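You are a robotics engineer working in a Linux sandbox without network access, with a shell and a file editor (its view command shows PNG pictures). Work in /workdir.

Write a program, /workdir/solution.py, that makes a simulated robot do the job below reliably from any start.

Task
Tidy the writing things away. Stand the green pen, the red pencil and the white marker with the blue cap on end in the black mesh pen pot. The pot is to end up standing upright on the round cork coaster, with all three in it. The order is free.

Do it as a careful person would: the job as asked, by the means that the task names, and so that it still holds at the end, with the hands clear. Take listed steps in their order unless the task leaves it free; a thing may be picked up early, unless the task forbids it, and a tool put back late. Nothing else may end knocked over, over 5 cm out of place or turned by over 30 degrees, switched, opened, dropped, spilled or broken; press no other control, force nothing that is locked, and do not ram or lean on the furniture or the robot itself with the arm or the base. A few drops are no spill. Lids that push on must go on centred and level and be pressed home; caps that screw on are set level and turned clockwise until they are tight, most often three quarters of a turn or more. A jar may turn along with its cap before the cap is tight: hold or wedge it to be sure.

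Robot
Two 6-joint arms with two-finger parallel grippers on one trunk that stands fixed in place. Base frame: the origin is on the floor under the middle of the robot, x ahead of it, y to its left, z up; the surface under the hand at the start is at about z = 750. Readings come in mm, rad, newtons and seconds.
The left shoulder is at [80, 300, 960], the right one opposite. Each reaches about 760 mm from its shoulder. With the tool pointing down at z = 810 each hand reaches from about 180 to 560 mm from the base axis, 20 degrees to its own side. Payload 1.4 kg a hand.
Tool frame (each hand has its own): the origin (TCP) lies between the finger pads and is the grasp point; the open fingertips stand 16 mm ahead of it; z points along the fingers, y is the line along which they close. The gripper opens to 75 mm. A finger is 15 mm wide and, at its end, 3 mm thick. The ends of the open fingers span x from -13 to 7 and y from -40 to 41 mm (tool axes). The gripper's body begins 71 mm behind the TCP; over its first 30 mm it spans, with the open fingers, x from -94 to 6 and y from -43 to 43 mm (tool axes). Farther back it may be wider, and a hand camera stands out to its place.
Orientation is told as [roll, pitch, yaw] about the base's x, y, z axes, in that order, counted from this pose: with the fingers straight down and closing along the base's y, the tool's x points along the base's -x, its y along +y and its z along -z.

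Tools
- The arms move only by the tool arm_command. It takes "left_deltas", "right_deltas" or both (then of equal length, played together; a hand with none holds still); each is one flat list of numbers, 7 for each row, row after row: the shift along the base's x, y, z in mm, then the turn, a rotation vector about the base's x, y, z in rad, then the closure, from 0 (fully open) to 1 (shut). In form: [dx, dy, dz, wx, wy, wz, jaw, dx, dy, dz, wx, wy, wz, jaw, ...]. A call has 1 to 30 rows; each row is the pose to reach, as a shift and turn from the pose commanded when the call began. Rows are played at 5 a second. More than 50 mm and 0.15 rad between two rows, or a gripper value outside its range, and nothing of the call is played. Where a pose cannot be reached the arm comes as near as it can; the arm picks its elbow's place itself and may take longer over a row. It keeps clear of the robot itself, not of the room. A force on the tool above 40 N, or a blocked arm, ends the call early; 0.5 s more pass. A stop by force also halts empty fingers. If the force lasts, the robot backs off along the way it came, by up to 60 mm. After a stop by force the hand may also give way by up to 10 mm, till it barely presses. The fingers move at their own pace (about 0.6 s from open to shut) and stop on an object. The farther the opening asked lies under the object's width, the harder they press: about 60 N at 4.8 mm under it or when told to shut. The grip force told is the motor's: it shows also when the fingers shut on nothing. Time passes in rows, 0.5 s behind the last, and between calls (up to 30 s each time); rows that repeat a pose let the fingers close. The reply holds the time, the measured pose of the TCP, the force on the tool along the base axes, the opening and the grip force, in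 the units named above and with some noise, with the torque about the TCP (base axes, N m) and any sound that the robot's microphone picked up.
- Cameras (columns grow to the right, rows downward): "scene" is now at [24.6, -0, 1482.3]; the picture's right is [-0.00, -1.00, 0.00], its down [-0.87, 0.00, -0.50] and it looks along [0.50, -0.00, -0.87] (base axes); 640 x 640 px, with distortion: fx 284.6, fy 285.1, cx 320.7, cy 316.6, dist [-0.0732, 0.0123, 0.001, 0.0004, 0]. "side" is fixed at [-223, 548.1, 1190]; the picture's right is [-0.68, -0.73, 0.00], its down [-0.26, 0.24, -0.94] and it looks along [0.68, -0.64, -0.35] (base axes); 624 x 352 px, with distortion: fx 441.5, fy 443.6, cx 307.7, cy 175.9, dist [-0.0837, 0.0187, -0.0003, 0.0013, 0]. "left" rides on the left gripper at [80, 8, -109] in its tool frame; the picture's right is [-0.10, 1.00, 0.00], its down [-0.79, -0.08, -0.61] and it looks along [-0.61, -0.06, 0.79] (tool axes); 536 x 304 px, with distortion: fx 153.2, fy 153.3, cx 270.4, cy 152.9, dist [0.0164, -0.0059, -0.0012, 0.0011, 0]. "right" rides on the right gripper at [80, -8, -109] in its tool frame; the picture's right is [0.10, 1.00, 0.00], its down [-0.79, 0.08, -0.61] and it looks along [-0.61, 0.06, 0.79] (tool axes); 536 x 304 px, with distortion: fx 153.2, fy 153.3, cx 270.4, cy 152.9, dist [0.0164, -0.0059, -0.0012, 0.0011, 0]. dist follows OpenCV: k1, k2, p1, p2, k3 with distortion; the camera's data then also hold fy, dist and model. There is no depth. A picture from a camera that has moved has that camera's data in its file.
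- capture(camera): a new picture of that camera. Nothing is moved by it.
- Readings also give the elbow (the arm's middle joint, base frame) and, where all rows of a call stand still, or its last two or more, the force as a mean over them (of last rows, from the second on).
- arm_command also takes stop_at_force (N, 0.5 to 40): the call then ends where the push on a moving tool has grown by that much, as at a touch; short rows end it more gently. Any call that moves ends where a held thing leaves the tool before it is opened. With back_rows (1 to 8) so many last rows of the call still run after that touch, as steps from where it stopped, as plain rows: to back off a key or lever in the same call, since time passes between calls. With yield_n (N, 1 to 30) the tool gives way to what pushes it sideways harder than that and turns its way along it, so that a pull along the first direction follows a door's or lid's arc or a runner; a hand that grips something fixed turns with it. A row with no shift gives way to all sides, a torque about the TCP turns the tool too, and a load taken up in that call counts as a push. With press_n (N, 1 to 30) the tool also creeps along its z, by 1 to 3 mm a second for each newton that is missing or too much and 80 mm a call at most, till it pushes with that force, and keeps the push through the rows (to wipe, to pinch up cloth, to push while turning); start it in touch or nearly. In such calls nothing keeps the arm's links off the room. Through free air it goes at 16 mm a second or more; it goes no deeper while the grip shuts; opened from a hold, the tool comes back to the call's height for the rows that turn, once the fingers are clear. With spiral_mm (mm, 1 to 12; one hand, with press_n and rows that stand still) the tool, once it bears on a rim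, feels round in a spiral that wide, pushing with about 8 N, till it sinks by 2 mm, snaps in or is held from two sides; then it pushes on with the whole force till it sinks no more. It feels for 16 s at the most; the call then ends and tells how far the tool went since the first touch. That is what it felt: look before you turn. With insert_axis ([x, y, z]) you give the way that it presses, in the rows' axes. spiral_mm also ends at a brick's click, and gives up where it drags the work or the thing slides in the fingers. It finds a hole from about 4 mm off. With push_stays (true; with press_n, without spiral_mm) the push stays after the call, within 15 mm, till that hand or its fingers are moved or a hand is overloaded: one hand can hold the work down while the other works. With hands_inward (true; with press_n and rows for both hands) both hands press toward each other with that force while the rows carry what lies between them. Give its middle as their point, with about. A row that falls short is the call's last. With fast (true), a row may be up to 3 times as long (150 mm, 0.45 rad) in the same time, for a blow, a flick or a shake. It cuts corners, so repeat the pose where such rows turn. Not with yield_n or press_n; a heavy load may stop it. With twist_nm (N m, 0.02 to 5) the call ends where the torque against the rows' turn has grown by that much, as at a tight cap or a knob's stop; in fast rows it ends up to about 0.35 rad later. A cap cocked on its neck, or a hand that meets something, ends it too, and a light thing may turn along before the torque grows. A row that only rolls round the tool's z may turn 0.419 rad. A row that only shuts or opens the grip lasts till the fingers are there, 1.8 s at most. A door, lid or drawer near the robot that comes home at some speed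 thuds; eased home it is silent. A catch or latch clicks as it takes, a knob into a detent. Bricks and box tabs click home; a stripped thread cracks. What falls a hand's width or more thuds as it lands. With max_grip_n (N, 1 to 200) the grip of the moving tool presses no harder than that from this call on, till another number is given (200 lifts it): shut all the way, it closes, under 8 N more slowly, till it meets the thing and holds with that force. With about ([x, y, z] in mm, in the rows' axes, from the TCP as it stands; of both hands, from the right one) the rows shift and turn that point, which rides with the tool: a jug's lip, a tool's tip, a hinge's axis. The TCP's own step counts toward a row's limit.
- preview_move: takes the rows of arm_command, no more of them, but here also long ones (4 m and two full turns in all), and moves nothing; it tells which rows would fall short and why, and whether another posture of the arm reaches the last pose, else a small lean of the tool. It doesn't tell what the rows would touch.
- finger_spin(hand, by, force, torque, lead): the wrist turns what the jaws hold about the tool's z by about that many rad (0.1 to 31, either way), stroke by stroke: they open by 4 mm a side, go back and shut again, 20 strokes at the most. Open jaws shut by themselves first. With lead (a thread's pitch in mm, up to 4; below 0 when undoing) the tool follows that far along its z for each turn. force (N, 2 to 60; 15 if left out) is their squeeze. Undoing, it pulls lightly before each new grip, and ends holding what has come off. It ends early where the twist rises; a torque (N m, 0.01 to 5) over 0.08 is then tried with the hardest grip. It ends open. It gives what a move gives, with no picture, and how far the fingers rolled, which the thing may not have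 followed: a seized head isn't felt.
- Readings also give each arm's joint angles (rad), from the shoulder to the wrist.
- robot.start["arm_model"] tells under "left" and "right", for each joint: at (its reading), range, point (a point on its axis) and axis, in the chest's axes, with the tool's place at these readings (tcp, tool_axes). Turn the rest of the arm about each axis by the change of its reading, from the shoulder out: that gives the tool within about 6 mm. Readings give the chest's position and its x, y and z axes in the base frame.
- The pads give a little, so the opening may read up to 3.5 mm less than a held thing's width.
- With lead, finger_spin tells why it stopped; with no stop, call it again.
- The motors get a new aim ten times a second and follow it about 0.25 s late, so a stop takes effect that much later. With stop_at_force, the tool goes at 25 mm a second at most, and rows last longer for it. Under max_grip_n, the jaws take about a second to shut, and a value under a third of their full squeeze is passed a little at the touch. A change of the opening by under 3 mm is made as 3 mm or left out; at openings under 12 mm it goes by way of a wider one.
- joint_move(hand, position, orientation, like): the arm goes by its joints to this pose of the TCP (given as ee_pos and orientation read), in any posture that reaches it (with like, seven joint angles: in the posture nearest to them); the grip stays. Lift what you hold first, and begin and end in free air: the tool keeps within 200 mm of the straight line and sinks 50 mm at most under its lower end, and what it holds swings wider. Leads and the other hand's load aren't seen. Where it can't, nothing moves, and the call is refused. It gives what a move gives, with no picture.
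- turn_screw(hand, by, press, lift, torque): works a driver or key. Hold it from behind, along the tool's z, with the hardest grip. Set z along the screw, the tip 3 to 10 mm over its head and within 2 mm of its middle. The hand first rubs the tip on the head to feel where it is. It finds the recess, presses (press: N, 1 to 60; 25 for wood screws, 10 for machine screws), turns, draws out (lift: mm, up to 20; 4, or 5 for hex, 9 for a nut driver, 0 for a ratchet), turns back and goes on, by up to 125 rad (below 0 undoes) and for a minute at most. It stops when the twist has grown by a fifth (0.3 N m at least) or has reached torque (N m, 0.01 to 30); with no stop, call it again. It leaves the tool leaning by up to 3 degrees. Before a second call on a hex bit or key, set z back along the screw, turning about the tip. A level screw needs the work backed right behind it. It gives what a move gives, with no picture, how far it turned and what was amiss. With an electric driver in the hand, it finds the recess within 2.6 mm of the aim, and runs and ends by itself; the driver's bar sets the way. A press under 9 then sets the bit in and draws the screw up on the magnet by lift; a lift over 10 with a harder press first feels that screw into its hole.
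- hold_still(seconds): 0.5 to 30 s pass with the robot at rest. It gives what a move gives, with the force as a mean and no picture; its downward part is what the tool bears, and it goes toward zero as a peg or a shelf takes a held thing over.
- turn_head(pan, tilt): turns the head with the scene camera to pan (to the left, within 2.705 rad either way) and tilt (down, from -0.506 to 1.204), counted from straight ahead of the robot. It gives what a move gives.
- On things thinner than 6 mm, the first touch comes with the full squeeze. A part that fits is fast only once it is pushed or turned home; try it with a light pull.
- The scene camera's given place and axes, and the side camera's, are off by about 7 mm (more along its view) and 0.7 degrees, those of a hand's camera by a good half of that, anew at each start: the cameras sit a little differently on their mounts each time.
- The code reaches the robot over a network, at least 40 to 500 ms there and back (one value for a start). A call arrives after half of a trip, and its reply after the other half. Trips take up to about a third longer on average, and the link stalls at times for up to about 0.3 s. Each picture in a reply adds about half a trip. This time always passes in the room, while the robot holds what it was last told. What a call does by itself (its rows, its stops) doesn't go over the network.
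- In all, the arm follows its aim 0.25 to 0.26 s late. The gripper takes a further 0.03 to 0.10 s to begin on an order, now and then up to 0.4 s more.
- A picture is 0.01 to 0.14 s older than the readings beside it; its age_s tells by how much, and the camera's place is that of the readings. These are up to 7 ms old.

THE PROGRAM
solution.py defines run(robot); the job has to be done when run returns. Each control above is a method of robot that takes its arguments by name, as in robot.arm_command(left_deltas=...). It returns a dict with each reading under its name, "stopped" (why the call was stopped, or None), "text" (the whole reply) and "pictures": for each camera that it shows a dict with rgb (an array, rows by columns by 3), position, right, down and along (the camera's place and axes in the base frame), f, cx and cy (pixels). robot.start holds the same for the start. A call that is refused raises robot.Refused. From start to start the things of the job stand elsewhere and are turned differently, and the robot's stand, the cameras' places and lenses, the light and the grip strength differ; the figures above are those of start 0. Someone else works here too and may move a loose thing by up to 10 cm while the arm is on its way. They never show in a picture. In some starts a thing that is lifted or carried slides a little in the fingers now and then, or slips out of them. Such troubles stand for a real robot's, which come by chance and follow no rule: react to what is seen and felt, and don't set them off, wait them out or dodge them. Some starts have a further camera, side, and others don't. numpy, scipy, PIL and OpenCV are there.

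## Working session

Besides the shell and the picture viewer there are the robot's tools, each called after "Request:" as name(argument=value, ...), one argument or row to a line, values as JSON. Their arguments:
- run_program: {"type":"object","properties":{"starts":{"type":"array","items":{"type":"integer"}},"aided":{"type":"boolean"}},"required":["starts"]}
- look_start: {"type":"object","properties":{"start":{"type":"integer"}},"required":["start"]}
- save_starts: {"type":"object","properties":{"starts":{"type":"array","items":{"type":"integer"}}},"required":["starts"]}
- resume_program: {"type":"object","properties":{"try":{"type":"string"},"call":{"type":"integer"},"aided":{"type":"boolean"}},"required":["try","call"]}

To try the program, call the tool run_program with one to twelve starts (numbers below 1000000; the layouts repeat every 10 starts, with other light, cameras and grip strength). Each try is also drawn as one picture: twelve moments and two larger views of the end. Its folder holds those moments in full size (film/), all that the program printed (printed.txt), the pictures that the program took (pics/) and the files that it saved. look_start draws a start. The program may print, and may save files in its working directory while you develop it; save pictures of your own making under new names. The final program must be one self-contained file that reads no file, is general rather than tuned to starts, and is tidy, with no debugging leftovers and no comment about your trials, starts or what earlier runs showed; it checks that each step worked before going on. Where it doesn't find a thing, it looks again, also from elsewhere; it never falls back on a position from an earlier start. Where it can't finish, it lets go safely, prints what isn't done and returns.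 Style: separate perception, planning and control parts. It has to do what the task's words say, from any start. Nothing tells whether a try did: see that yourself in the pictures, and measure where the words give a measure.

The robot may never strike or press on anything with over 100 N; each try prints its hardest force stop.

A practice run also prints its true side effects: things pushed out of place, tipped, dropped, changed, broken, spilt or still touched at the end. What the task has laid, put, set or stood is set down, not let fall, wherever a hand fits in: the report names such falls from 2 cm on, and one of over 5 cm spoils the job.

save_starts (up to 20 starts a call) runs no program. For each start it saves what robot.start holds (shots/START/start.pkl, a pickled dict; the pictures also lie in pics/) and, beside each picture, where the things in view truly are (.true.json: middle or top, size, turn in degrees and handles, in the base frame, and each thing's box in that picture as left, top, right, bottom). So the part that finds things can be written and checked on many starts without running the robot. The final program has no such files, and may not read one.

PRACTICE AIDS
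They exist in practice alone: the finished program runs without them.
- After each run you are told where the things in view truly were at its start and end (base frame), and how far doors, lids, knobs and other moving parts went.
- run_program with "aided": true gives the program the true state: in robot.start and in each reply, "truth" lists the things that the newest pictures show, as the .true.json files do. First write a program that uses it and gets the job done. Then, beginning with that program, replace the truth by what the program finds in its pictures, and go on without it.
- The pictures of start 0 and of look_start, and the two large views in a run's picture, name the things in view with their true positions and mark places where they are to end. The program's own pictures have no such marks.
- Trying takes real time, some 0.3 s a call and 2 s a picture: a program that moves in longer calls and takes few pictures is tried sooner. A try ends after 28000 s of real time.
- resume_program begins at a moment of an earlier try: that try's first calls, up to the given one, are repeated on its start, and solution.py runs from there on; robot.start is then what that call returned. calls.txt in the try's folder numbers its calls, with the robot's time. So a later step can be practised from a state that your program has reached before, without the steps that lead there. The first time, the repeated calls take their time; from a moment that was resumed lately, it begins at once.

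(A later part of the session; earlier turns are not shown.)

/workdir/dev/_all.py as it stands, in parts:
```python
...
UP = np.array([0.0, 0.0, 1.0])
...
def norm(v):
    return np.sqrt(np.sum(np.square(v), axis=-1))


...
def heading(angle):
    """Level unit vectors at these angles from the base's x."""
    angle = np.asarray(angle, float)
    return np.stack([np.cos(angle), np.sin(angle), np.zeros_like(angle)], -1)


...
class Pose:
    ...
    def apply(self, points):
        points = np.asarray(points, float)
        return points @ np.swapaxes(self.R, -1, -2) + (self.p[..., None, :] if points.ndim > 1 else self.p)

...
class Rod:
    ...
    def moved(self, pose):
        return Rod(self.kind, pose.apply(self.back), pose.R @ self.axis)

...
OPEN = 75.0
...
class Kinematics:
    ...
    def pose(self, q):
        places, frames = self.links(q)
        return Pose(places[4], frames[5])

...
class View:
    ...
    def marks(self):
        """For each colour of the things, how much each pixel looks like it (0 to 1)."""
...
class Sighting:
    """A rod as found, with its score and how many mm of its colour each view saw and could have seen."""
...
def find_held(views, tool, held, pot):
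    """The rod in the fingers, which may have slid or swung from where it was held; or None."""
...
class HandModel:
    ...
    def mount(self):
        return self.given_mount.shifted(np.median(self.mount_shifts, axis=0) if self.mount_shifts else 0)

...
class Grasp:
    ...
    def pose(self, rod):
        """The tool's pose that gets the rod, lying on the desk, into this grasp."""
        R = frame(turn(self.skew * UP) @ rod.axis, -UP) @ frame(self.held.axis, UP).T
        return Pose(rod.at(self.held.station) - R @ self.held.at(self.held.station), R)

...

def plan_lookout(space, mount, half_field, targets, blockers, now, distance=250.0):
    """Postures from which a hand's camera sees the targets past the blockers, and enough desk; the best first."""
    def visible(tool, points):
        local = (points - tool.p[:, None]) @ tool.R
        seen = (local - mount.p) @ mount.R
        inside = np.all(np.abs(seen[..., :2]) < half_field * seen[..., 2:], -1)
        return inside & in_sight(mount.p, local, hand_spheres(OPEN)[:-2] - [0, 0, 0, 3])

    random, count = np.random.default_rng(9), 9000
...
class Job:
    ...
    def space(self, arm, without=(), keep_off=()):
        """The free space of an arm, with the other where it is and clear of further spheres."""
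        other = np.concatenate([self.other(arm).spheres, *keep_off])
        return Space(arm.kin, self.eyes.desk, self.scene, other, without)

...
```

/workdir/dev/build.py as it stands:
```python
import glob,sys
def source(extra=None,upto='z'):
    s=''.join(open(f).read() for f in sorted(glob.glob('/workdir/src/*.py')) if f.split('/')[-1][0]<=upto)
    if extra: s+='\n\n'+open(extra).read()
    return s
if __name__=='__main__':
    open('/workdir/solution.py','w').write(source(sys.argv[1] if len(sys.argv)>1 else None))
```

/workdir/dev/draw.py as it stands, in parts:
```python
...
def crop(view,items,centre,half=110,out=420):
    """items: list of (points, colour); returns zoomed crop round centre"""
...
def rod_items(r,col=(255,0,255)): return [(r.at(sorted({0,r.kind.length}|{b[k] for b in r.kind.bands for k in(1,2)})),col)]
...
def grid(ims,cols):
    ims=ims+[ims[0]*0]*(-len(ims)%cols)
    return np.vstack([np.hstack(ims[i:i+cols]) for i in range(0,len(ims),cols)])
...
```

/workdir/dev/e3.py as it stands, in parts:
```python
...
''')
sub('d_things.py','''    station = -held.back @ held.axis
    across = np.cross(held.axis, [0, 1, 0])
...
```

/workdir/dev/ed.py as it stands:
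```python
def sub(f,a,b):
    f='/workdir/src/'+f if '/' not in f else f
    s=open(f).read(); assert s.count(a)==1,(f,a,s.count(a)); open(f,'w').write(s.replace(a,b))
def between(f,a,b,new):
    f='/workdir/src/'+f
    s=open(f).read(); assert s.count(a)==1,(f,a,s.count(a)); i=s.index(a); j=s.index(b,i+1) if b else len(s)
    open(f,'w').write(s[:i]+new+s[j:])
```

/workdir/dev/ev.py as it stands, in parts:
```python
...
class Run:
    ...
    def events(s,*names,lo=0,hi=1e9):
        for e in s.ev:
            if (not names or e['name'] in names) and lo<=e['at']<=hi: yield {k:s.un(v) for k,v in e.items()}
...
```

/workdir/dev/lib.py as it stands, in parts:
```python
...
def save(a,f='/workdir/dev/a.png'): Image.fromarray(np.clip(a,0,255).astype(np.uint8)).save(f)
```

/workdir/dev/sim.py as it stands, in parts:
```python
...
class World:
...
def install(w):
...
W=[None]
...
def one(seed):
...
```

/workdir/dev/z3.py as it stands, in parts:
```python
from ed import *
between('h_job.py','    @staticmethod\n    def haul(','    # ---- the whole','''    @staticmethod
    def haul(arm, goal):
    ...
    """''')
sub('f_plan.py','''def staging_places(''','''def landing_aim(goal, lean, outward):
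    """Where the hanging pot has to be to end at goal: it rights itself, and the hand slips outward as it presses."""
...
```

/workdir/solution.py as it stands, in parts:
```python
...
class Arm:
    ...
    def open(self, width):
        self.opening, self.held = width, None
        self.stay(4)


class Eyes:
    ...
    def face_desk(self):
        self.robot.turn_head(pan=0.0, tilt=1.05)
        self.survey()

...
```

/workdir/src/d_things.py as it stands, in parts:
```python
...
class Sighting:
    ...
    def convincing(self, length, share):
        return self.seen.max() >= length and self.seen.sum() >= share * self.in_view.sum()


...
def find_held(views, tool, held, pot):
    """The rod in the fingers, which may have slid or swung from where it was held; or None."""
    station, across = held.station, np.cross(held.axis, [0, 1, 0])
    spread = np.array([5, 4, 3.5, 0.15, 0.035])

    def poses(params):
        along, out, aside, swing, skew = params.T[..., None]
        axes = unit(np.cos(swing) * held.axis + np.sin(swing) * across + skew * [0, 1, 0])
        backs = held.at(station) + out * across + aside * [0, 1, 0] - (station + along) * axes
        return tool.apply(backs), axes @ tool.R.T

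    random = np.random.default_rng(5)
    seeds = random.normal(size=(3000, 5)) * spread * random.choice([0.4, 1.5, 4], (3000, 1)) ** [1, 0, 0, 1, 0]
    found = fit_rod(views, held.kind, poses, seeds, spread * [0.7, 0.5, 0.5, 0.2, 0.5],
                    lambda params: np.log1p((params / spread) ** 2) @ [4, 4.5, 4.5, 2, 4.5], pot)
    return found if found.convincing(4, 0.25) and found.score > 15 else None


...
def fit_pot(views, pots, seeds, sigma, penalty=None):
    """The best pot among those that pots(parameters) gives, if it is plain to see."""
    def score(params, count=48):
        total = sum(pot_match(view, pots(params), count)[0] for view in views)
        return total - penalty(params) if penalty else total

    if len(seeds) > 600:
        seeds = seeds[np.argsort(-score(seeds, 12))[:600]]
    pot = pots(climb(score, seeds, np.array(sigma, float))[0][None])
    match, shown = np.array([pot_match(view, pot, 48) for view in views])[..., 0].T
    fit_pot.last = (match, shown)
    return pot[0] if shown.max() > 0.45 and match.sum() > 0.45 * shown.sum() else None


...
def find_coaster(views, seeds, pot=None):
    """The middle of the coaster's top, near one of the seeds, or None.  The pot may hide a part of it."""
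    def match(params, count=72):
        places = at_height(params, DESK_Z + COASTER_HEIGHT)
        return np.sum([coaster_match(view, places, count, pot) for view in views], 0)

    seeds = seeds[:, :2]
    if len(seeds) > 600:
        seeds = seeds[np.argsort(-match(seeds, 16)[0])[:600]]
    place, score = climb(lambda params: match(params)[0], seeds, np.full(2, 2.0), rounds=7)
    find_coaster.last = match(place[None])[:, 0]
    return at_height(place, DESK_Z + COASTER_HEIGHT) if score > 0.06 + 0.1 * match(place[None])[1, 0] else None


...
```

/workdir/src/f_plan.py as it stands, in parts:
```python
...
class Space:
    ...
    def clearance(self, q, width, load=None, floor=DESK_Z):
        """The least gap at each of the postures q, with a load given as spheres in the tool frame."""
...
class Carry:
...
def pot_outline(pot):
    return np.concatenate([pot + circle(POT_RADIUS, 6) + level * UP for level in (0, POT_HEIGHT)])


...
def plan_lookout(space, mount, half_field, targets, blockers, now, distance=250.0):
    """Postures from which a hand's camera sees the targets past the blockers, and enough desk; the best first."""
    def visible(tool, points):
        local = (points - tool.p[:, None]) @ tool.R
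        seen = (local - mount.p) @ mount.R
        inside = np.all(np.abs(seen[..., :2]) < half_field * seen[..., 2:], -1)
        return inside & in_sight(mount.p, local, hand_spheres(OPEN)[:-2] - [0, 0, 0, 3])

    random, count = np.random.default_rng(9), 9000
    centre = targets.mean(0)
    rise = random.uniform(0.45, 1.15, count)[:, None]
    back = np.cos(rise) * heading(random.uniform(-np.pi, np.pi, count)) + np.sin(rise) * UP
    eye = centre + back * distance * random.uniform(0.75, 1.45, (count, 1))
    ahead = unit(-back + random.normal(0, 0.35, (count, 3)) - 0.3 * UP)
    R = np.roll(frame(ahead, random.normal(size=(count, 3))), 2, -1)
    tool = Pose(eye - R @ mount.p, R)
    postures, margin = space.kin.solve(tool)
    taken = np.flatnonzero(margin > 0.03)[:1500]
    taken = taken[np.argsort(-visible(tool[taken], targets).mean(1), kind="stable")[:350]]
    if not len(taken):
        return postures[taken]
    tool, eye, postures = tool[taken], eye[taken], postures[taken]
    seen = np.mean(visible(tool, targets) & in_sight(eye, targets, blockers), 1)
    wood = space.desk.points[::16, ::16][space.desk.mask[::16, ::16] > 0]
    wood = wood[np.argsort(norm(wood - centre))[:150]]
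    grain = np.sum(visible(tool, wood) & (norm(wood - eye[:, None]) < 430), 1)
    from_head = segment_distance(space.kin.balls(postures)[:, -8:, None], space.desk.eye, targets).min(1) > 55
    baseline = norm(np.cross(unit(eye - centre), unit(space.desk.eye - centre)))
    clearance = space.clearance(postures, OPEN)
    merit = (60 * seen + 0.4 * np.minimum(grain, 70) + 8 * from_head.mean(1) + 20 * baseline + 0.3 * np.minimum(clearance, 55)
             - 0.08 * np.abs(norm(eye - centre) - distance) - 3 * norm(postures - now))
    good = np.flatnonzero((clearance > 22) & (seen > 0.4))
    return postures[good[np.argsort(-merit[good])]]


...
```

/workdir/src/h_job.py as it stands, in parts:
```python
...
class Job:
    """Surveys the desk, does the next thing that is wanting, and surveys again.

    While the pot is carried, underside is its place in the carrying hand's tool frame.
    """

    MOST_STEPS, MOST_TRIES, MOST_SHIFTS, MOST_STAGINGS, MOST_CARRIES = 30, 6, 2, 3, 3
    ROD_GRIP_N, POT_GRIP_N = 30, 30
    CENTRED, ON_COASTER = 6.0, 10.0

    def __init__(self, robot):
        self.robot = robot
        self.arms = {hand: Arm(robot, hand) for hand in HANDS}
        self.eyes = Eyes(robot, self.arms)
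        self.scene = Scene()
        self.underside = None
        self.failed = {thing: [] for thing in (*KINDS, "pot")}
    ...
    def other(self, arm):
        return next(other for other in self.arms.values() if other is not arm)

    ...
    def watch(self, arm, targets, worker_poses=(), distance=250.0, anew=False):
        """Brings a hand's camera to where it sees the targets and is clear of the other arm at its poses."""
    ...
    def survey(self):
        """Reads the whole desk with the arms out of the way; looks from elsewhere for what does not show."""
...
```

```bash
cd /workdir/dev; cat lib.py; cat redo.py
```

```text
import sys,pickle,time,json,glob,os
sys.path.insert(0,'/workdir/dev')
import build
open('/workdir/dev/_all.py','w').write(build.source())
from _all import *
from PIL import Image
np.set_printoptions(suppress=True,linewidth=200,precision=2)
def readpose(rep,h):
    return Pose(np.array(rep[h+'_ee_pos'],float), Rotation.from_euler('xyz',rep[h+'_orientation']).as_matrix()@TOOL_DOWN)
def start(s): return pickle.load(open(f'/workdir/shots/{s}/start.pkl','rb'))
def truth(s):
    th={}
    for f in glob.glob(f'/workdir/shots/{s}/pics/*.true.json'):
        for t in json.load(open(f))['things']: th[t['name']]=t
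    return th
def save(a,f='/workdir/dev/a.png'): Image.fromarray(np.clip(a,0,255).astype(np.uint8)).save(f)
"""redo.py name runs...: re-runs a detector on the recorded views"""
from ev import *
import _all
f0=lambda v:'['+' '.join(f'{x:.0f}' for x in v)+']'
def offset(r,at):
    es=[e for e in r.ev if e['name']=='read_scene' and e['at']<=at] or [e for e in r.ev if e['name']=='read_scene']
    e=es[-1];sc=r.un(e['result']);th=r.truth(e['at'],4);d=[]
    if sc.pot is not None and 'pen pot' in th: d+=[sc.pot+49*UP-th['pen pot']['centre']]*2
    for k,rod in {**sc.lying,**sc.potted}.items():
        if TN[k.name] in th: d.append(rod.middle-th[TN[k.name]]['centre'])
    return np.median(d,0)*[1,1,0] if d else np.zeros(3)
def cases(name,runs):
    for n in runs:
        r=Run(n)
        for e in r.events(name):
            a=e['args']
            kind={'find_lying':lambda:a[1],'find_potted':lambda:a[1],'find_held':lambda:a[2].kind}.get(name,lambda:None)()
            t=r.truth(e['at'],4).get(TN[kind.name] if kind else 'coaster' if 'coaster' in name else 'pen pot')
            if t is None: t=r.truth(e['at'],14).get(TN[kind.name] if kind else 'coaster' if 'coaster' in name else 'pen pot')
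            if t is None: continue
            yield n,r,e,kind,np.array(t['centre'])+offset(r,e['at'])
if __name__=='__main__':
    name=sys.argv[1];tot=[];thr=float(os.environ.get('THR',6))
    for n,r,e,kind,c in cases(name,sys.argv[2:]):
        a=e['args'];should=True
        if name=='find_lying':
            a[2]=lambda p:(p[...,0]>150)&(norm(p[...,:2])<820)&(np.abs(p[...,1])<560);should=c[2]<775
            if os.environ.get('NEAR') and len(a)<4: continue
        if name=='find_potted': should=c[2]>790 and norm((c-a[2])[:2])<45
        res=getattr(_all,name)(*a)
        p=None if res is None else res.rod.middle if kind else res[:3]+([0,0,-3] if 'coaster' in name else [0,0,49])
        err=None if p is None else p-c
        tot.append((should,res is not None,0 if err is None else norm(err)))
        if should!=(res is not None) or (should and norm(err)>thr):
            print(n,e['at'],kind.name if kind else '',''.join(v.camera[0] for v in a[0]),'should' if should else 'FALSE',err is not None and f0(err),res and kind and (round(res.score),res.seen,res.in_view) if kind else '')
    t=np.array(tot,float);ok=(t[:,0]>0)&(t[:,1]>0)
    print(len(t),'cases; missed',int(((t[:,0]>0)&(t[:,1]==0)).sum()),'false',int(((t[:,0]==0)&(t[:,1]>0)).sum()),'err med/90/max',np.percentile(t[ok,2],[50,90,100]))
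```

View /workdir/dev/a.png

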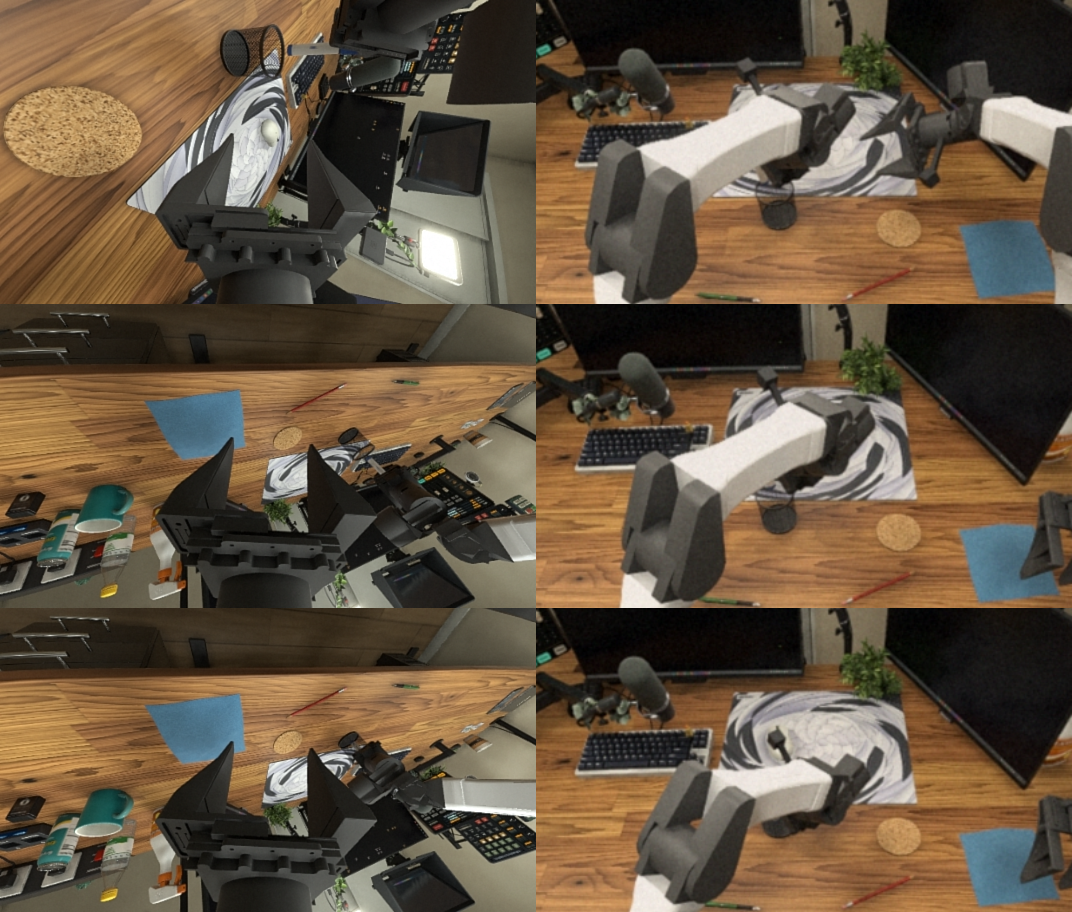

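```bash
cd /workdir/dev; cat > z4.py <<'E'
from redo import *
import _all
r=Run('16_40')
for e in r.ev:
    if e['name'] in('plan_lookout',) and e['at']<80: print(e['at'],e['name'],None if e['result'] is None else len(e['result']))
    if e['name']=='route' and e['at'] in(10,23,26,42): print(e['at'],'route',e['result'] is not None)
for e in r.events('find_held',lo=23,hi=23):
    views,tool,held,pot=e['args']
    old=Sighting.convincing
    Sighting.convincing=lambda s,*a:(print(s.score,s.seen,s.in_view,s.rod.middle-held.moved(tool).middle),True)[1]
    res=find_held(*e['args']);exp=held.moved(tool)
    print(held.station)
    v=views[0]
    ims=[crop(v,rod_items(exp),exp.middle,100,380)]
    import copy
    for m in('blue','white'):
        w=copy.copy(v);w.rgb=np.repeat(v.marks[m][...,None]*220,3,-1);ims.append(crop(w,[],exp.middle,100,380))
    save(grid(ims,3))
E
python3 z4.py; cat ../src/b_view.py
```

```text
10 plan_lookout 1
10 route True
23 plan_lookout 1
23 route True
26 plan_lookout 1
26 route True
42 plan_lookout 0
42 route True
72 plan_lookout 177
20.483787078939685 [3.97 0.  ] [7.84 0.  ] [-1.63 -1.49 -0.67]
125.066031896113


# ======================================================================
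# Perception: pictures
# ======================================================================

WOOD_HUE = np.array([0.0, 0.31, -0.56], np.float32)


def level_grid(low, high, step, z):
    """Points of a level raster; columns run along the base's x, rows along its y."""
    x, y = np.meshgrid(np.arange(low[0], high[0], step), np.arange(low[1], high[1], step))
    return np.stack([x, y, np.full_like(x, z)], -1)


def sample(image, pixels):
    """Bilinear samples of an image at any array of pixels; zero outside."""
    flat = np.asarray(pixels, np.float32).reshape(-1, 2)
    padded = np.zeros((-(-len(flat) // 2048) * 2048, 2), np.float32)
    padded[:len(flat)] = flat
    out = cv2.remap(image, padded.reshape(-1, 2048, 2), None, cv2.INTER_LINEAR)
    return out.reshape((-1,) + image.shape[2:])[:len(flat)].reshape(np.shape(pixels)[:-1] + image.shape[2:])


def blur(image, sigma):
    return cv2.GaussianBlur(np.asarray(image, np.float32), (0, 0), sigma)


def masked_blur(image, mask, sigma):
    return blur(image * mask, sigma) / np.maximum(blur(mask, sigma), 1e-3)


def log_colour(rgb):
    """Brightness, red against green, and blue against red and green, as logarithms."""
    r, g, b = np.moveaxis(np.log(np.asarray(rgb, np.float32) + 8), -1, 0)
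    return np.stack([0.35 * r + 0.5 * g + 0.15 * b, r - g, b - 0.5 * (r + g)], -1)


class View:
    """A picture with its lens and the camera's pose (axes: right, down, along)."""

    def __init__(self, picture):
        self.rgb = np.asarray(picture["rgb"])[..., :3].astype(np.float32)
        axes = np.column_stack([picture["right"], picture["down"], picture["along"]])
        self.pose = Pose(np.array(picture["position"], float), Rotation.from_matrix(axes).as_matrix())
        self.focal = np.array([picture["f"], picture.get("fy", picture["f"])], float)
        self.centre = np.array([picture["cx"], picture["cy"]], float)
        self.dist = np.array(picture.get("dist", np.zeros(5)), float)
        self.size = np.array(self.rgb.shape[1::-1])
        self.widest = 1.3 * np.max(norm(self.plane_points(self.size * [[0, 0], [1, 0], [0, 1], [1, 1]]))) ** 2
        self.free_depth = np.full(self.rgb.shape[:2], 5000.0, np.float32)

    def distort(self, xy):
        k1, k2, p1, p2, k3 = self.dist[:5]
        x, y = xy[..., 0], xy[..., 1]
        r2 = x * x + y * y
        radial = 1 + r2 * (k1 + r2 * (k2 + r2 * k3))
        return np.stack([x * radial + 2 * p1 * x * y + p2 * (r2 + 2 * x * x),
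                         y * radial + p1 * (r2 + 2 * y * y) + 2 * p2 * x * y], -1)

    def plane_points(self, pixels):
        wanted = (np.asarray(pixels, float) - self.centre) / self.focal
        xy = wanted.copy()
        for _ in range(12):
            xy += wanted - self.distort(xy)
        return xy

    def depth(self, points):
        return (points - self.pose.p) @ self.pose.R[:, 2]

    def pixel_size(self, points):
        """Millimetres that a pixel spans at these points."""
        return np.maximum(self.depth(points), 1) / self.focal[0]

    def project(self, points, pose=None):
        """Pixels of base-frame points; far outside the picture for points out of view."""
        pose = pose or self.pose
        local = (np.asarray(points, float) - pose.p) @ pose.R
        depth = local[..., 2:]
        xy = local[..., :2] / np.maximum(depth, 1e-3)
        seen = (depth > 1) & (xy[..., :1] ** 2 + xy[..., 1:] ** 2 < self.widest)
        return np.where(seen, self.distort(np.where(seen, xy, 0)) * self.focal + self.centre, -1e4)

    def onto_level(self, pixels, z):
        """Where the rays of these pixels meet the level z; far away for rays that do not."""
        xy = self.plane_points(pixels)
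        rays = np.concatenate([xy, np.ones_like(xy[..., :1])], -1) @ self.pose.R.T
        return self.pose.p + rays * (z - self.pose.p[2]) / np.minimum(rays[..., 2:], -1e-3)

    def hide_behind(self, parts, grow):
        """Notes that convex parts of the robot, given as points, cover what lies behind them."""
        for points in parts:
            pixels = self.project(points)
            seen = pixels[:, 0] > -1e3
            if seen.sum() >= 3:
                depth = max(float(np.percentile(self.depth(points[seen]), 60)), 30.0)
                hull = cv2.convexHull(np.rint(pixels[seen]).astype(np.int32))
                cover = np.full_like(self.free_depth, 5000.0)
                cv2.fillConvexPoly(cover, hull, depth)
                cv2.polylines(cover, [hull], True, depth, 1 + 2 * int(min(grow * self.focal[0] / depth, 12)))
                np.minimum(self.free_depth, cover, out=self.free_depth)

    def sees(self, points, pixels=None):
        pixels = self.project(points) if pixels is None else pixels
        return sample(self.free_depth, pixels) > np.maximum(self.depth(points), 1)

    def uncovered(self, pixels):
        """Whether these pixels lie in the picture and show no part of the robot."""
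        return sample(self.free_depth, pixels) > 4990

    @cached_property
    def colour(self):
        """Log colour with the wood's brightness at zero and the colour cast taken out."""
        colour = log_colour(self.rgb)
        desk = sample(colour, self.project(level_grid((330, -450), (620, 450), 4.0, DESK_Z))).reshape(-1, 3)
        for flat in (desk, colour[::2, ::2].reshape(-1, 3)):
            warm = (flat[:, 0] > 3.8) & (flat[:, 1] > 0.15) & (flat[:, 1] < 0.7) & (flat[:, 2] < -0.35)
            if warm.sum() > 600:
                warm &= flat[:, 0] > np.percentile(flat[warm, 0], 80) - 0.35
                return colour - (np.median(flat[warm], axis=0) - WOOD_HUE) * np.float32([1, 0.8, 0.5])
        return colour - np.float32([np.log(140), 0, 0])

    @cached_property
    def marks(self):
        """For each colour of the things, how much each pixel looks like it (0 to 1)."""
        light, red, blue = np.moveaxis(blur(self.colour, 0.5), -1, 0)
        magenta, bright = blue + 1.5 * red, ramp(light, -2.0, -1.5)
        grey = ramp(np.hypot(red, 0.6 * blue), 0.3, 0.16)
        marks = {"red": ramp(red + 0.5 * blue, 0.13, 0.4) * ramp(red, 0.28, 0.42) * bright,
                 "pink": ramp(magenta, 0.02, 0.2) * ramp(light, -0.15, 0.05) * ramp(red, 0.12, 0.25),
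                 "green": ramp(-magenta, 0.27, 0.62) * ramp(red, 0.17, -0.08) * bright,
                 "blue": ramp(blue + 0.5 * red, 0.1, 0.35) * ramp(magenta, -0.12, 0.05) * ramp(red, 0.1, -0.05) * bright,
                 "white": grey * ramp(light, -0.75, -0.25),
                 "dark": ramp(light, -0.3, -0.75) * ramp(np.hypot(red, 0.6 * blue), 0.55, 0.35)}
        marks["reddish"] = np.minimum(marks["red"] + marks["pink"], 1)
        marks["reddish or glare"] = np.minimum(marks["reddish"] + marks["white"], 1)
        return marks

    @cached_property
    def shade(self):
        """How much darker and greyer than the wood each pixel is."""
        light, red, blue = np.moveaxis(blur(self.colour, 0.6), -1, 0)
        return np.clip(-light + ramp(light, 0.1, -0.3) * np.minimum(0.7 * (blue - WOOD_HUE[2]), 0.4), -0.2, 1.4)

    @cached_property
    def wood(self):
        off = blur(self.colour, 1.0) - WOOD_HUE
        wood = (off[..., 0] > -0.6) & (np.abs(off[..., 1] - 0.02) < 0.2) & (np.abs(off[..., 2] + 0.02) < 0.33)
        return cv2.erode(wood.astype(np.float32), np.ones((3, 3)), borderValue=0)
```

View /workdir/dev/a.png

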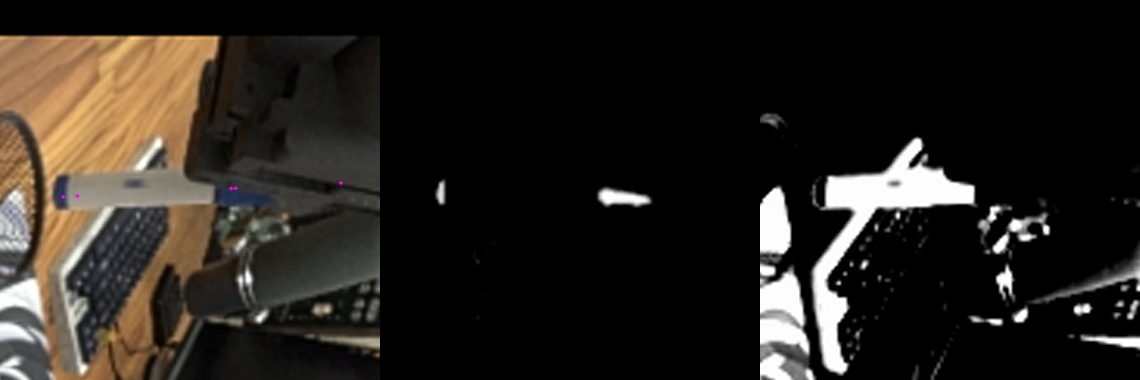

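```bash
cd /workdir/dev; cat > z5.py <<'E'
import sys
sys.argv=[sys.argv[0],'[]']+sys.argv[1:]
from sim import *
import sim
rows=[]
_l=A.plan_lookout
def look(space,mount,hf,targets,blockers,now,distance=250.):
    t=time.time();r=_l(space,mount,hf,targets,blockers,now,distance)
    d=norm(space.kin.pose(r[0]).apply(mount.p)-targets.mean(0)) if len(r) else 0
    rows.append((len(r),d-distance if d else np.nan,time.time()-t));return r
A.plan_lookout=look
for s in eval(sys.argv[2]):
    with contextlib.redirect_stdout(io.StringIO()): one(s)
R=np.array(rows);print(len(R),'none',(R[:,0]==0).sum(),'<5',(R[:,0]<5).sum(),'dist pct',np.nanpercentile(R[:,1],[10,50,90,100]),'t',R[:,2].mean())
E
tail -5 sim.py; export OMP_NUM_THREADS=1; python3 z5.py "range(2000,2012)" & sleep 2; python3 z5.py "range(2012,2024)"; wait
```

```text
    w.notes2=w.notes2[:12];msgs=msgs[:3]
    print(seed,w.stand,'FAIL '+str(res) if res else 'ok',' '.join(w.notes2),w.notes,msgs or '',{k:round(v) for k,v in w.minc.items() if v<4} or '',round(time.time()-t),flush=True)
    return w
if __name__=='__main__':
    for seed in eval(sys.argv[1]): one(seed)
60 none 1 <5 3 dist pct [  7.81  23.07  83.5  103.43] t 0.13627103567123414
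60 none 1 <5 8 dist pct [ -5.64  25.15 103.33 123.44] t 0.12905937433242798
```

```bash
cd /workdir/dev; python3 - <<'E'
from ed import *
sub('d_things.py','found.convincing(4, 0.25) and found.score > 15','found.convincing(2.5, 0.2) and found.score > 14')
sub('f_plan.py','''    random, count = np.random.default_rng(9), 9000
    centre = targets.mean(0)
    rise = random.uniform(0.45, 1.15, count)[:, None]
    back = np.cos(rise) * heading(random.uniform(-np.pi, np.pi, count)) + np.sin(rise) * UP
    eye = centre + back * distance * random.uniform(0.75, 1.45, (count, 1))
''','''    random, count = np.random.default_rng(9), 30000
    centre = targets.mean(0)
    rise, extra = random.uniform(0.35, 1.15, (count, 1)), distance * random.uniform(-0.25, 0.85, count)
    back = np.cos(rise) * heading(random.uniform(-np.pi, np.pi, count)) + np.sin(rise) * UP
    eye = centre + back * (distance + extra[:, None])
    merit = -0.08 * np.abs(extra) - 40 * np.maximum(0.55 - rise[:, 0], 0)
''')
sub('f_plan.py','''    taken = np.flatnonzero(margin > 0.03)[:1500]
    taken = taken[np.argsort(-visible(tool[taken], targets).mean(1), kind="stable")[:350]]
    if not len(taken):
''','''    taken = np.flatnonzero(margin > 0.03)[:2500]
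    if len(taken):
        taken = taken[space.clearance(postures[taken], OPEN) > 22]
    if len(taken):
        taken = taken[np.argsort(-merit[taken] - 60 * visible(tool[taken], targets).mean(1))[:400]]
    else:
''')
sub('f_plan.py','''    clearance = space.clearance(postures, OPEN)
    merit = (60 * seen + 0.4 * np.minimum(grain, 70) + 8 * from_head.mean(1) + 20 * baseline + 0.3 * np.minimum(clearance, 55)
             - 0.08 * np.abs(norm(eye - centre) - distance) - 3 * norm(postures - now))
    good = np.flatnonzero((clearance > 22) & (seen > 0.4))
''','''    merit = (merit[taken] + 60 * seen + 0.4 * np.minimum(grain, 70) + 8 * from_head.mean(1) + 20 * baseline
             + 0.3 * np.minimum(space.clearance(postures, OPEN), 55) - 3 * norm(postures - now))
    good = np.flatnonzero(seen > 0.4)
''')
E
python3 -c "import lib"; export OMP_NUM_THREADS=1; python3 z5.py "range(2000,2012)" & sleep 2; python3 z5.py "range(2012,2024)"; wait
```

```text
58 none 0 <5 1 dist pct [  5.94  21.65  76.97 169.22] t 0.4878267954135763
60 none 0 <5 0 dist pct [  6.82  36.94  88.5  146.14] t 0.4700939655303955
```

```bash
cd /workdir/dev; python3 - <<'E'
from ed import *
sub('f_plan.py','''    if len(taken):
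        taken = taken[space.clearance(postures[taken], OPEN) > 22]
    if len(taken):
        taken = taken[np.argsort(-merit[taken] - 60 * visible(tool[taken], targets).mean(1))[:400]]
    else:
        return postures[taken]
''','''    taken = taken[space.clearance(postures[taken], OPEN) > 22]
    taken = taken[np.argsort(-merit[taken] - 60 * visible(tool[taken], targets).mean(1))[:400]]
''')
sub('h_job.py','6.0, 10.0','7.0, 10.0')
sub('d_things.py','    fit_pot.last = (match, shown)\n','')
sub('d_things.py','    find_coaster.last = match(place[None])[:, 0]\n','')
E
cat > z6.py <<'E'
import sys
sys.argv=[sys.argv[0],'[]']
from sim import *
w=World(3);install(w);w.notes2=[];W[0]=w;j=w.job=Job(Robot);j.eyes.face_desk();j.survey()
a=j.arms['left']
print(A.plan_lookout(j.space(a),a.model.mount,a.half_field,pot_outline(np.array([2000.,0,750])),j.other(a).spheres,a.posture).shape)
j.watch(a,pot_outline(np.array([2000.,0,750])),anew=True)
E
python3 z6.py; cat ../src/c_desk.py; cat > lint.py <<'E'
import ast,re,sys
s=open('/workdir/solution.py').read();t=ast.parse(s)
names=set()
for n in ast.walk(t):
    if isinstance(n,(ast.FunctionDef,ast.ClassDef)): names.add(n.name)
    if isinstance(n,ast.Name) and isinstance(n.ctx,ast.Store): names.add(n.id)
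    if isinstance(n,ast.Attribute) and isinstance(n.ctx,ast.Store): names.add(n.attr)
    if isinstance(n,ast.alias): names.add(n.asname or n.name)
    if isinstance(n,ast.arg): names.add(n.arg)
loads={n.id for n in ast.walk(t) if isinstance(n,ast.Name) and isinstance(n.ctx,ast.Load)}|{n.attr for n in ast.walk(t) if isinstance(n,ast.Attribute) and isinstance(n.ctx,ast.Load)}
print('unused',sorted(names-loads))
for f in ast.walk(t):
    if isinstance(f,ast.FunctionDef):
        st={n.id for n in ast.walk(f) if isinstance(n,ast.Name) and isinstance(n.ctx,ast.Store)}|{a.arg for a in f.args.args}
        ld={n.id for n in ast.walk(f) if isinstance(n,ast.Name) and isinstance(n.ctx,ast.Load)}
        if st-ld-{'_','self'}: print(f.name,st-ld-{'_','self'})
for i,l in enumerate(s.split('\n')):
    if len(l)>120: print(i+1,len(l),l)
print(len(s.split('\n')),'lines')
E
cd ..; python3 dev/build.py; python3 dev/lint.py
```

```text
(0, 6)


# ======================================================================
# Perception: the desk's grain as a map that tells where a hand camera is
# ======================================================================

@dataclass(frozen=True)
class Fix:
    """A hand camera's pose from a match, and how the match depends on a step of the head camera.

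    The pose would step by follows @ step; the misfit would grow by step' stiffness step - 2 pull' step.
    """
    pose: Pose
    match: float = 0.0
    follows: np.ndarray = None
    stiffness: np.ndarray = None
    pull: np.ndarray = None


class DeskMap:
    """The bare wood as the head camera sees it; hand pictures are matched against it."""

    LOW, HIGH, STEP = (120.0, -700.0), (900.0, 700.0), 2.0
    PATCH, SEARCH = 16, 26
    COARSEST_PIXEL = 7.0

    def __init__(self, view):
        self.eye, self.points = view.pose.p, level_grid(self.LOW, self.HIGH, self.STEP, DESK_Z)
        self.grain, self.mask = self.read_grain(self.layers(view), view, view.pose, self.points)
        self.edge_point, self.inward = self.front_edge(view)
        self.keep(self.depth(self.points) > 2)

    def keep(self, part):
        self.grain, self.mask = self.grain * part, self.mask * part

    def front_edge(self, view):
        """A point of the desk's front edge and the level direction from there onto the desk."""
        near = self.points[(np.abs(self.points[..., 1]) < 380) & (self.points[..., 0] < 760)][::7]
        pixels = view.project(near)
        colour = sample(view.colour, pixels)
        top = (sample(view.wood, pixels) > 0.5) * ramp(colour[:, 0], -0.5, -0.2)
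        floor = ramp(colour[:, 0], -0.35, -0.65)
        best = (-np.inf, None, None)
        for inward in heading(np.radians(np.arange(-50, 50.5, 1.0))):
            bins = ((near @ inward + 400) / 3).astype(int)
            votes = np.bincount(bins, (top - floor) * view.uncovered(pixels), 500)
            rise = np.correlate(votes, np.r_[-np.linspace(0.3, 1, 20), np.linspace(1, 0.3, 20)], "same")
            best = max(best, (rise.max(), (3 * np.argmax(rise) - 400) * inward, inward), key=lambda b: b[0])
        return best[1:]

    def depth(self, points):
        """How far behind the desk's front edge these points lie."""
        return (points - self.edge_point) @ self.inward

    def sideways(self, points):
        """Where along the desk's front edge these points lie."""
        return points @ np.cross(UP, self.inward)

    def bare(self, points):
        """One where there is bare wood under these points, else zero."""
        return sample(self.mask, (points[..., :2] - self.LOW) / self.STEP)

    @staticmethod
    def layers(view):
        return np.dstack([blur(view.colour[..., 0], 0.5), view.wood * (view.free_depth > 4990)])

    def read_grain(self, layers, view, pose, points):
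        seen = sample(layers, view.project(points, pose))
        reach = points - pose.p
        span = (reach @ pose.R[:, 2]) ** 2 / view.focal[0] / np.abs(reach[..., 2])
        mask = ((seen[..., 1] > 0.95) & (span < self.COARSEST_PIXEL)).astype(np.float32)
        band = masked_blur(seen[..., 0], mask, 1.0) - masked_blur(seen[..., 0], mask, 5.0)
        band /= np.sqrt(masked_blur(band * band, mask, 10.0) + 0.012 ** 2)
        return np.clip(band, -2.5, 2.5) * mask, mask

    @staticmethod
    def drift(points, origin):
        """How a seen desk point moves with each of the six parts of a camera's step."""
        v = points - origin
        motion = np.concatenate([np.broadcast_to(np.eye(3), (len(v), 3, 3)), np.cross(np.eye(3), v[:, None])], 1)
        return motion[..., :2] - motion[..., 2:] * (v[:, None, :2] / v[:, None, 2:])

    def vote(self, layers, view, guess, spread):
        """Poses near the guess under which most patches of grain agree with the map."""
        grain, mask = self.read_grain(layers, view, guess, self.points)
        n, s = self.PATCH, self.SEARCH
        rows, cols = all_pairings(np.arange(n, mask.shape[0] - n, 20), np.arange(n, mask.shape[1] - n, 20))
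        filled = cv2.blur(mask * (self.depth(self.points) > -30), (2 * n, 2 * n))[rows, cols] > 0.5
        if filled.sum() < 4:
            return []
        rows, cols = rows[filled], cols[filled]
        nearest = np.argsort(norm(self.points[rows, cols] - guess.p))[:70]
        rows, cols = rows[nearest], cols[nearest]
        padded = np.pad(self.grain, n + s)
        maps = np.array([cv2.matchTemplate(padded[r:r + 2 * (n + s), c:c + 2 * (n + s)],
                                           grain[r - n:r + n, c - n:c + n], cv2.TM_CCORR) for r, c in zip(rows, cols)])
        maps = np.pad(np.maximum(maps / (4 * n * n), 0) ** 2, ((0, 0), (1, 1), (1, 1)))
        centres, sigma = self.points[rows, cols], np.repeat(spread, 3)
        random = np.random.default_rng(0)
        steps = random.normal(size=(12000, 6)) * sigma
        for slack, shrink in ((5, 0.25), (3, 0.1), (1, 0.04), (1, 0.0)):
            turns, origin = turn(steps[:, 3:]), guess.p + steps[:, :3]
            rays = (centres - guess.p) @ np.swapaxes(turns, 1, 2)
            hits = origin[:, None] + rays * ((DESK_Z - origin[:, None, 2]) / rays[..., 2])[..., None]
            cell = np.clip(np.rint((hits - centres)[..., :2] / self.STEP) + s + 1, 0, 2 * s + 2).astype(int)
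            tolerant = ndimage.maximum_filter(maps, (1, slack, slack))
            order = np.argsort(-tolerant[np.arange(len(maps)), cell[..., 1], cell[..., 0]].sum(1))
            if shrink:
                steps = np.repeat(steps[order[:150]], 30, 0)
                steps = steps + random.normal(size=steps.shape) * sigma * shrink
        taken = []
        for k in order[:600]:
            if len(taken) < 3 and all(np.abs(cell[k] - cell[other]).mean() > 2 for other in taken):
                taken.append(k)
        return [Pose(origin[k], turns[k] @ guess.R) for k in taken]

    def polish(self, layers, view, pose, guess, rounds):
        """Gauss-Newton alignment of the picture's grain with the map's."""
        _, mask = self.read_grain(layers, view, pose, self.points)
        rows, cols = np.nonzero(mask * self.mask)
        if len(rows) < 2000:
            return Fix(pose)
        box = np.s_[max(rows.min() - 5, 0):rows.max() + 6, max(cols.min() - 5, 0):cols.max() + 6]
        points, known = self.points[box], self.grain[box]
        prior = np.repeat([1 / 10.0, 1 / 0.08], 3) ** 2
        for _ in range(rounds):
            grain, mask = self.read_grain(layers, view, pose, points)
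            both = cv2.erode(mask * self.mask[box], np.ones((3, 3))) > 0
            if both.sum() < 1500:
                return Fix(pose)
            along_y, along_x = np.gradient(0.5 * (grain + known), self.STEP)
            weight = 0.55 * np.clip(blur(grain * known, 8.0)[both], 0.05, 0.8)
            slope = np.stack([along_x[both], along_y[both]], -1) * weight[:, None]
            misfit = (grain - known)[both] * weight
            by_hand = np.einsum("nij,nj->ni", self.drift(points[both], pose.p), slope)
            normal = by_hand.T @ by_hand + np.diag(prior)
            step = np.linalg.solve(normal, by_hand.T @ misfit + prior * pose.step_to(guess))
            pose = pose.nudged(1.4 * step)
            if np.abs(step[:3]).max() < 0.03:
                break
        by_head = np.einsum("nij,nj->ni", self.drift(points[both], self.eye), slope)
        follows = np.linalg.solve(by_hand.T @ by_hand, by_hand.T @ by_head)
        left = by_head - by_hand @ follows
        return Fix(pose, float(np.corrcoef(grain[both], known[both])[0, 1]), follows, left.T @ left, -left.T @ misfit)

    def locate(self, view, guess):
        """The fix of a hand camera that is thought to be near guess, or None."""
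        layers = self.layers(view)
        spreads = ((5.0, 0.025), (14.0, 0.05))
        best = Fix(guess)
        for pose in itertools.chain.from_iterable(self.vote(layers, view, guess, spread) for spread in spreads):
            best = max(best, self.polish(layers, view, pose, guess, 8), key=lambda fix: fix.match)
            if best.match > 0.55:
                break
        best = self.polish(layers, view, best.pose, guess, 12)
        return best if best.match > 0.45 else None


FINGER_OUTLINE = np.array([[6.5, 8.9, -20], [6, 4.3, 0], [5.4, 2.4, 16], [5.4, -0.2, 16],
                           [-6, -0.2, 16], [-19.3, -0.2, 0], [-32, -0.2, -20]])


def mount_shift(view, mount, width):
    """How far (tool axes) a hand camera sits from its given mount, by the fingers' outline; or None."""
    bright = ramp(view.colour[..., 0], -1.0, -0.3)
    corners = np.array([(FINGER_OUTLINE + [0, width / 2, 0]) * [1, side, 1] for side in (-1, 1)])
    shares = np.linspace(0.05, 0.95, 10)[:, None]

    def contrast(shifts):
        pixels = view.project(corners - shifts[:, None, None], mount)
        edges = np.diff(pixels, axis=2)
        outward = unit(edges[..., ::-1] * [1, -1]) * np.array([1, -1])[:, None, None]
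        spots = pixels[:, :, :-1, None] + shares * edges[:, :, :, None]
        rise = sum(sample(bright, spots + gap * outward[:, :, :, None])
                   - sample(bright, spots - gap * outward[:, :, :, None]) for gap in (0.6, 1.4))
        return np.sum(rise.mean(-1) / 2 * norm(edges), (1, 2)) / np.sum(norm(edges), (1, 2))

    seeds = np.column_stack(all_pairings(*[np.arange(-12, 12.1, 2.0)] * 3))
    shift, clarity = climb(contrast, seeds, np.full(3, 1.2))
    return shift if clarity > 0.55 else None
unused ['_', '__getitem__', '__init__', '__matmul__', 'run']
shade {'red'}
565 121                  "blue": ramp(blue + 0.5 * red, 0.1, 0.35) * ramp(magenta, -0.12, 0.05) * ramp(red, 0.1, -0.05) * bright,
777 121                            if not any(c == colour and a - 3 < s < b + 3 and a != start for c, a, b, _, _ in kind.bands)])
830 122     """The best rod among those that poses(parameters) gives; plain colours count as far as the telling one backs them."""
881 127     turned = np.column_stack([found.rod.at(kind.length / 2 + offsets)[:, :2], np.full_like(offsets, bearing(-found.rod.axis))])
1212 122             postures, margin = self.kin.solve(Pose(pose.p + heights[:, None] * UP, np.tile(pose.R, (len(heights), 1, 1))))
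1220 126         low, high = np.minimum.reduce([self.kin.limits[0], start, goal]), np.maximum.reduce([self.kin.limits[1], start, goal])
1402 124         return value + 25 * np.minimum(margin, 0.25) + 0.8 * np.minimum(clearance, 14) - 100 * ((clearance < 1) | (gap < 0))
1523 122     side, tilt, flip, depth = all_pairings(np.arange(48) * np.pi / 24, np.radians(np.arange(0, 61, 10)), (1, -1), (14, 5))
1545 129         gap = np.min([hand_distance((rods[:, :3] - pose.p[:, None]) @ pose.R, RIM_WIDTH) - rods[:, 3] for pose in poses], (0, 2))
1797 127                 view.hide_behind([tool.apply(part) for part in hand_parts(width)] + [link.reshape(-1, 3) for link in links], 4)
1923 124             postures = postures[norm(arm.kin.pose(postures).apply(arm.model.mount.p) - (arm.pose @ arm.model.mount).p) > 90]
2291 lines
```

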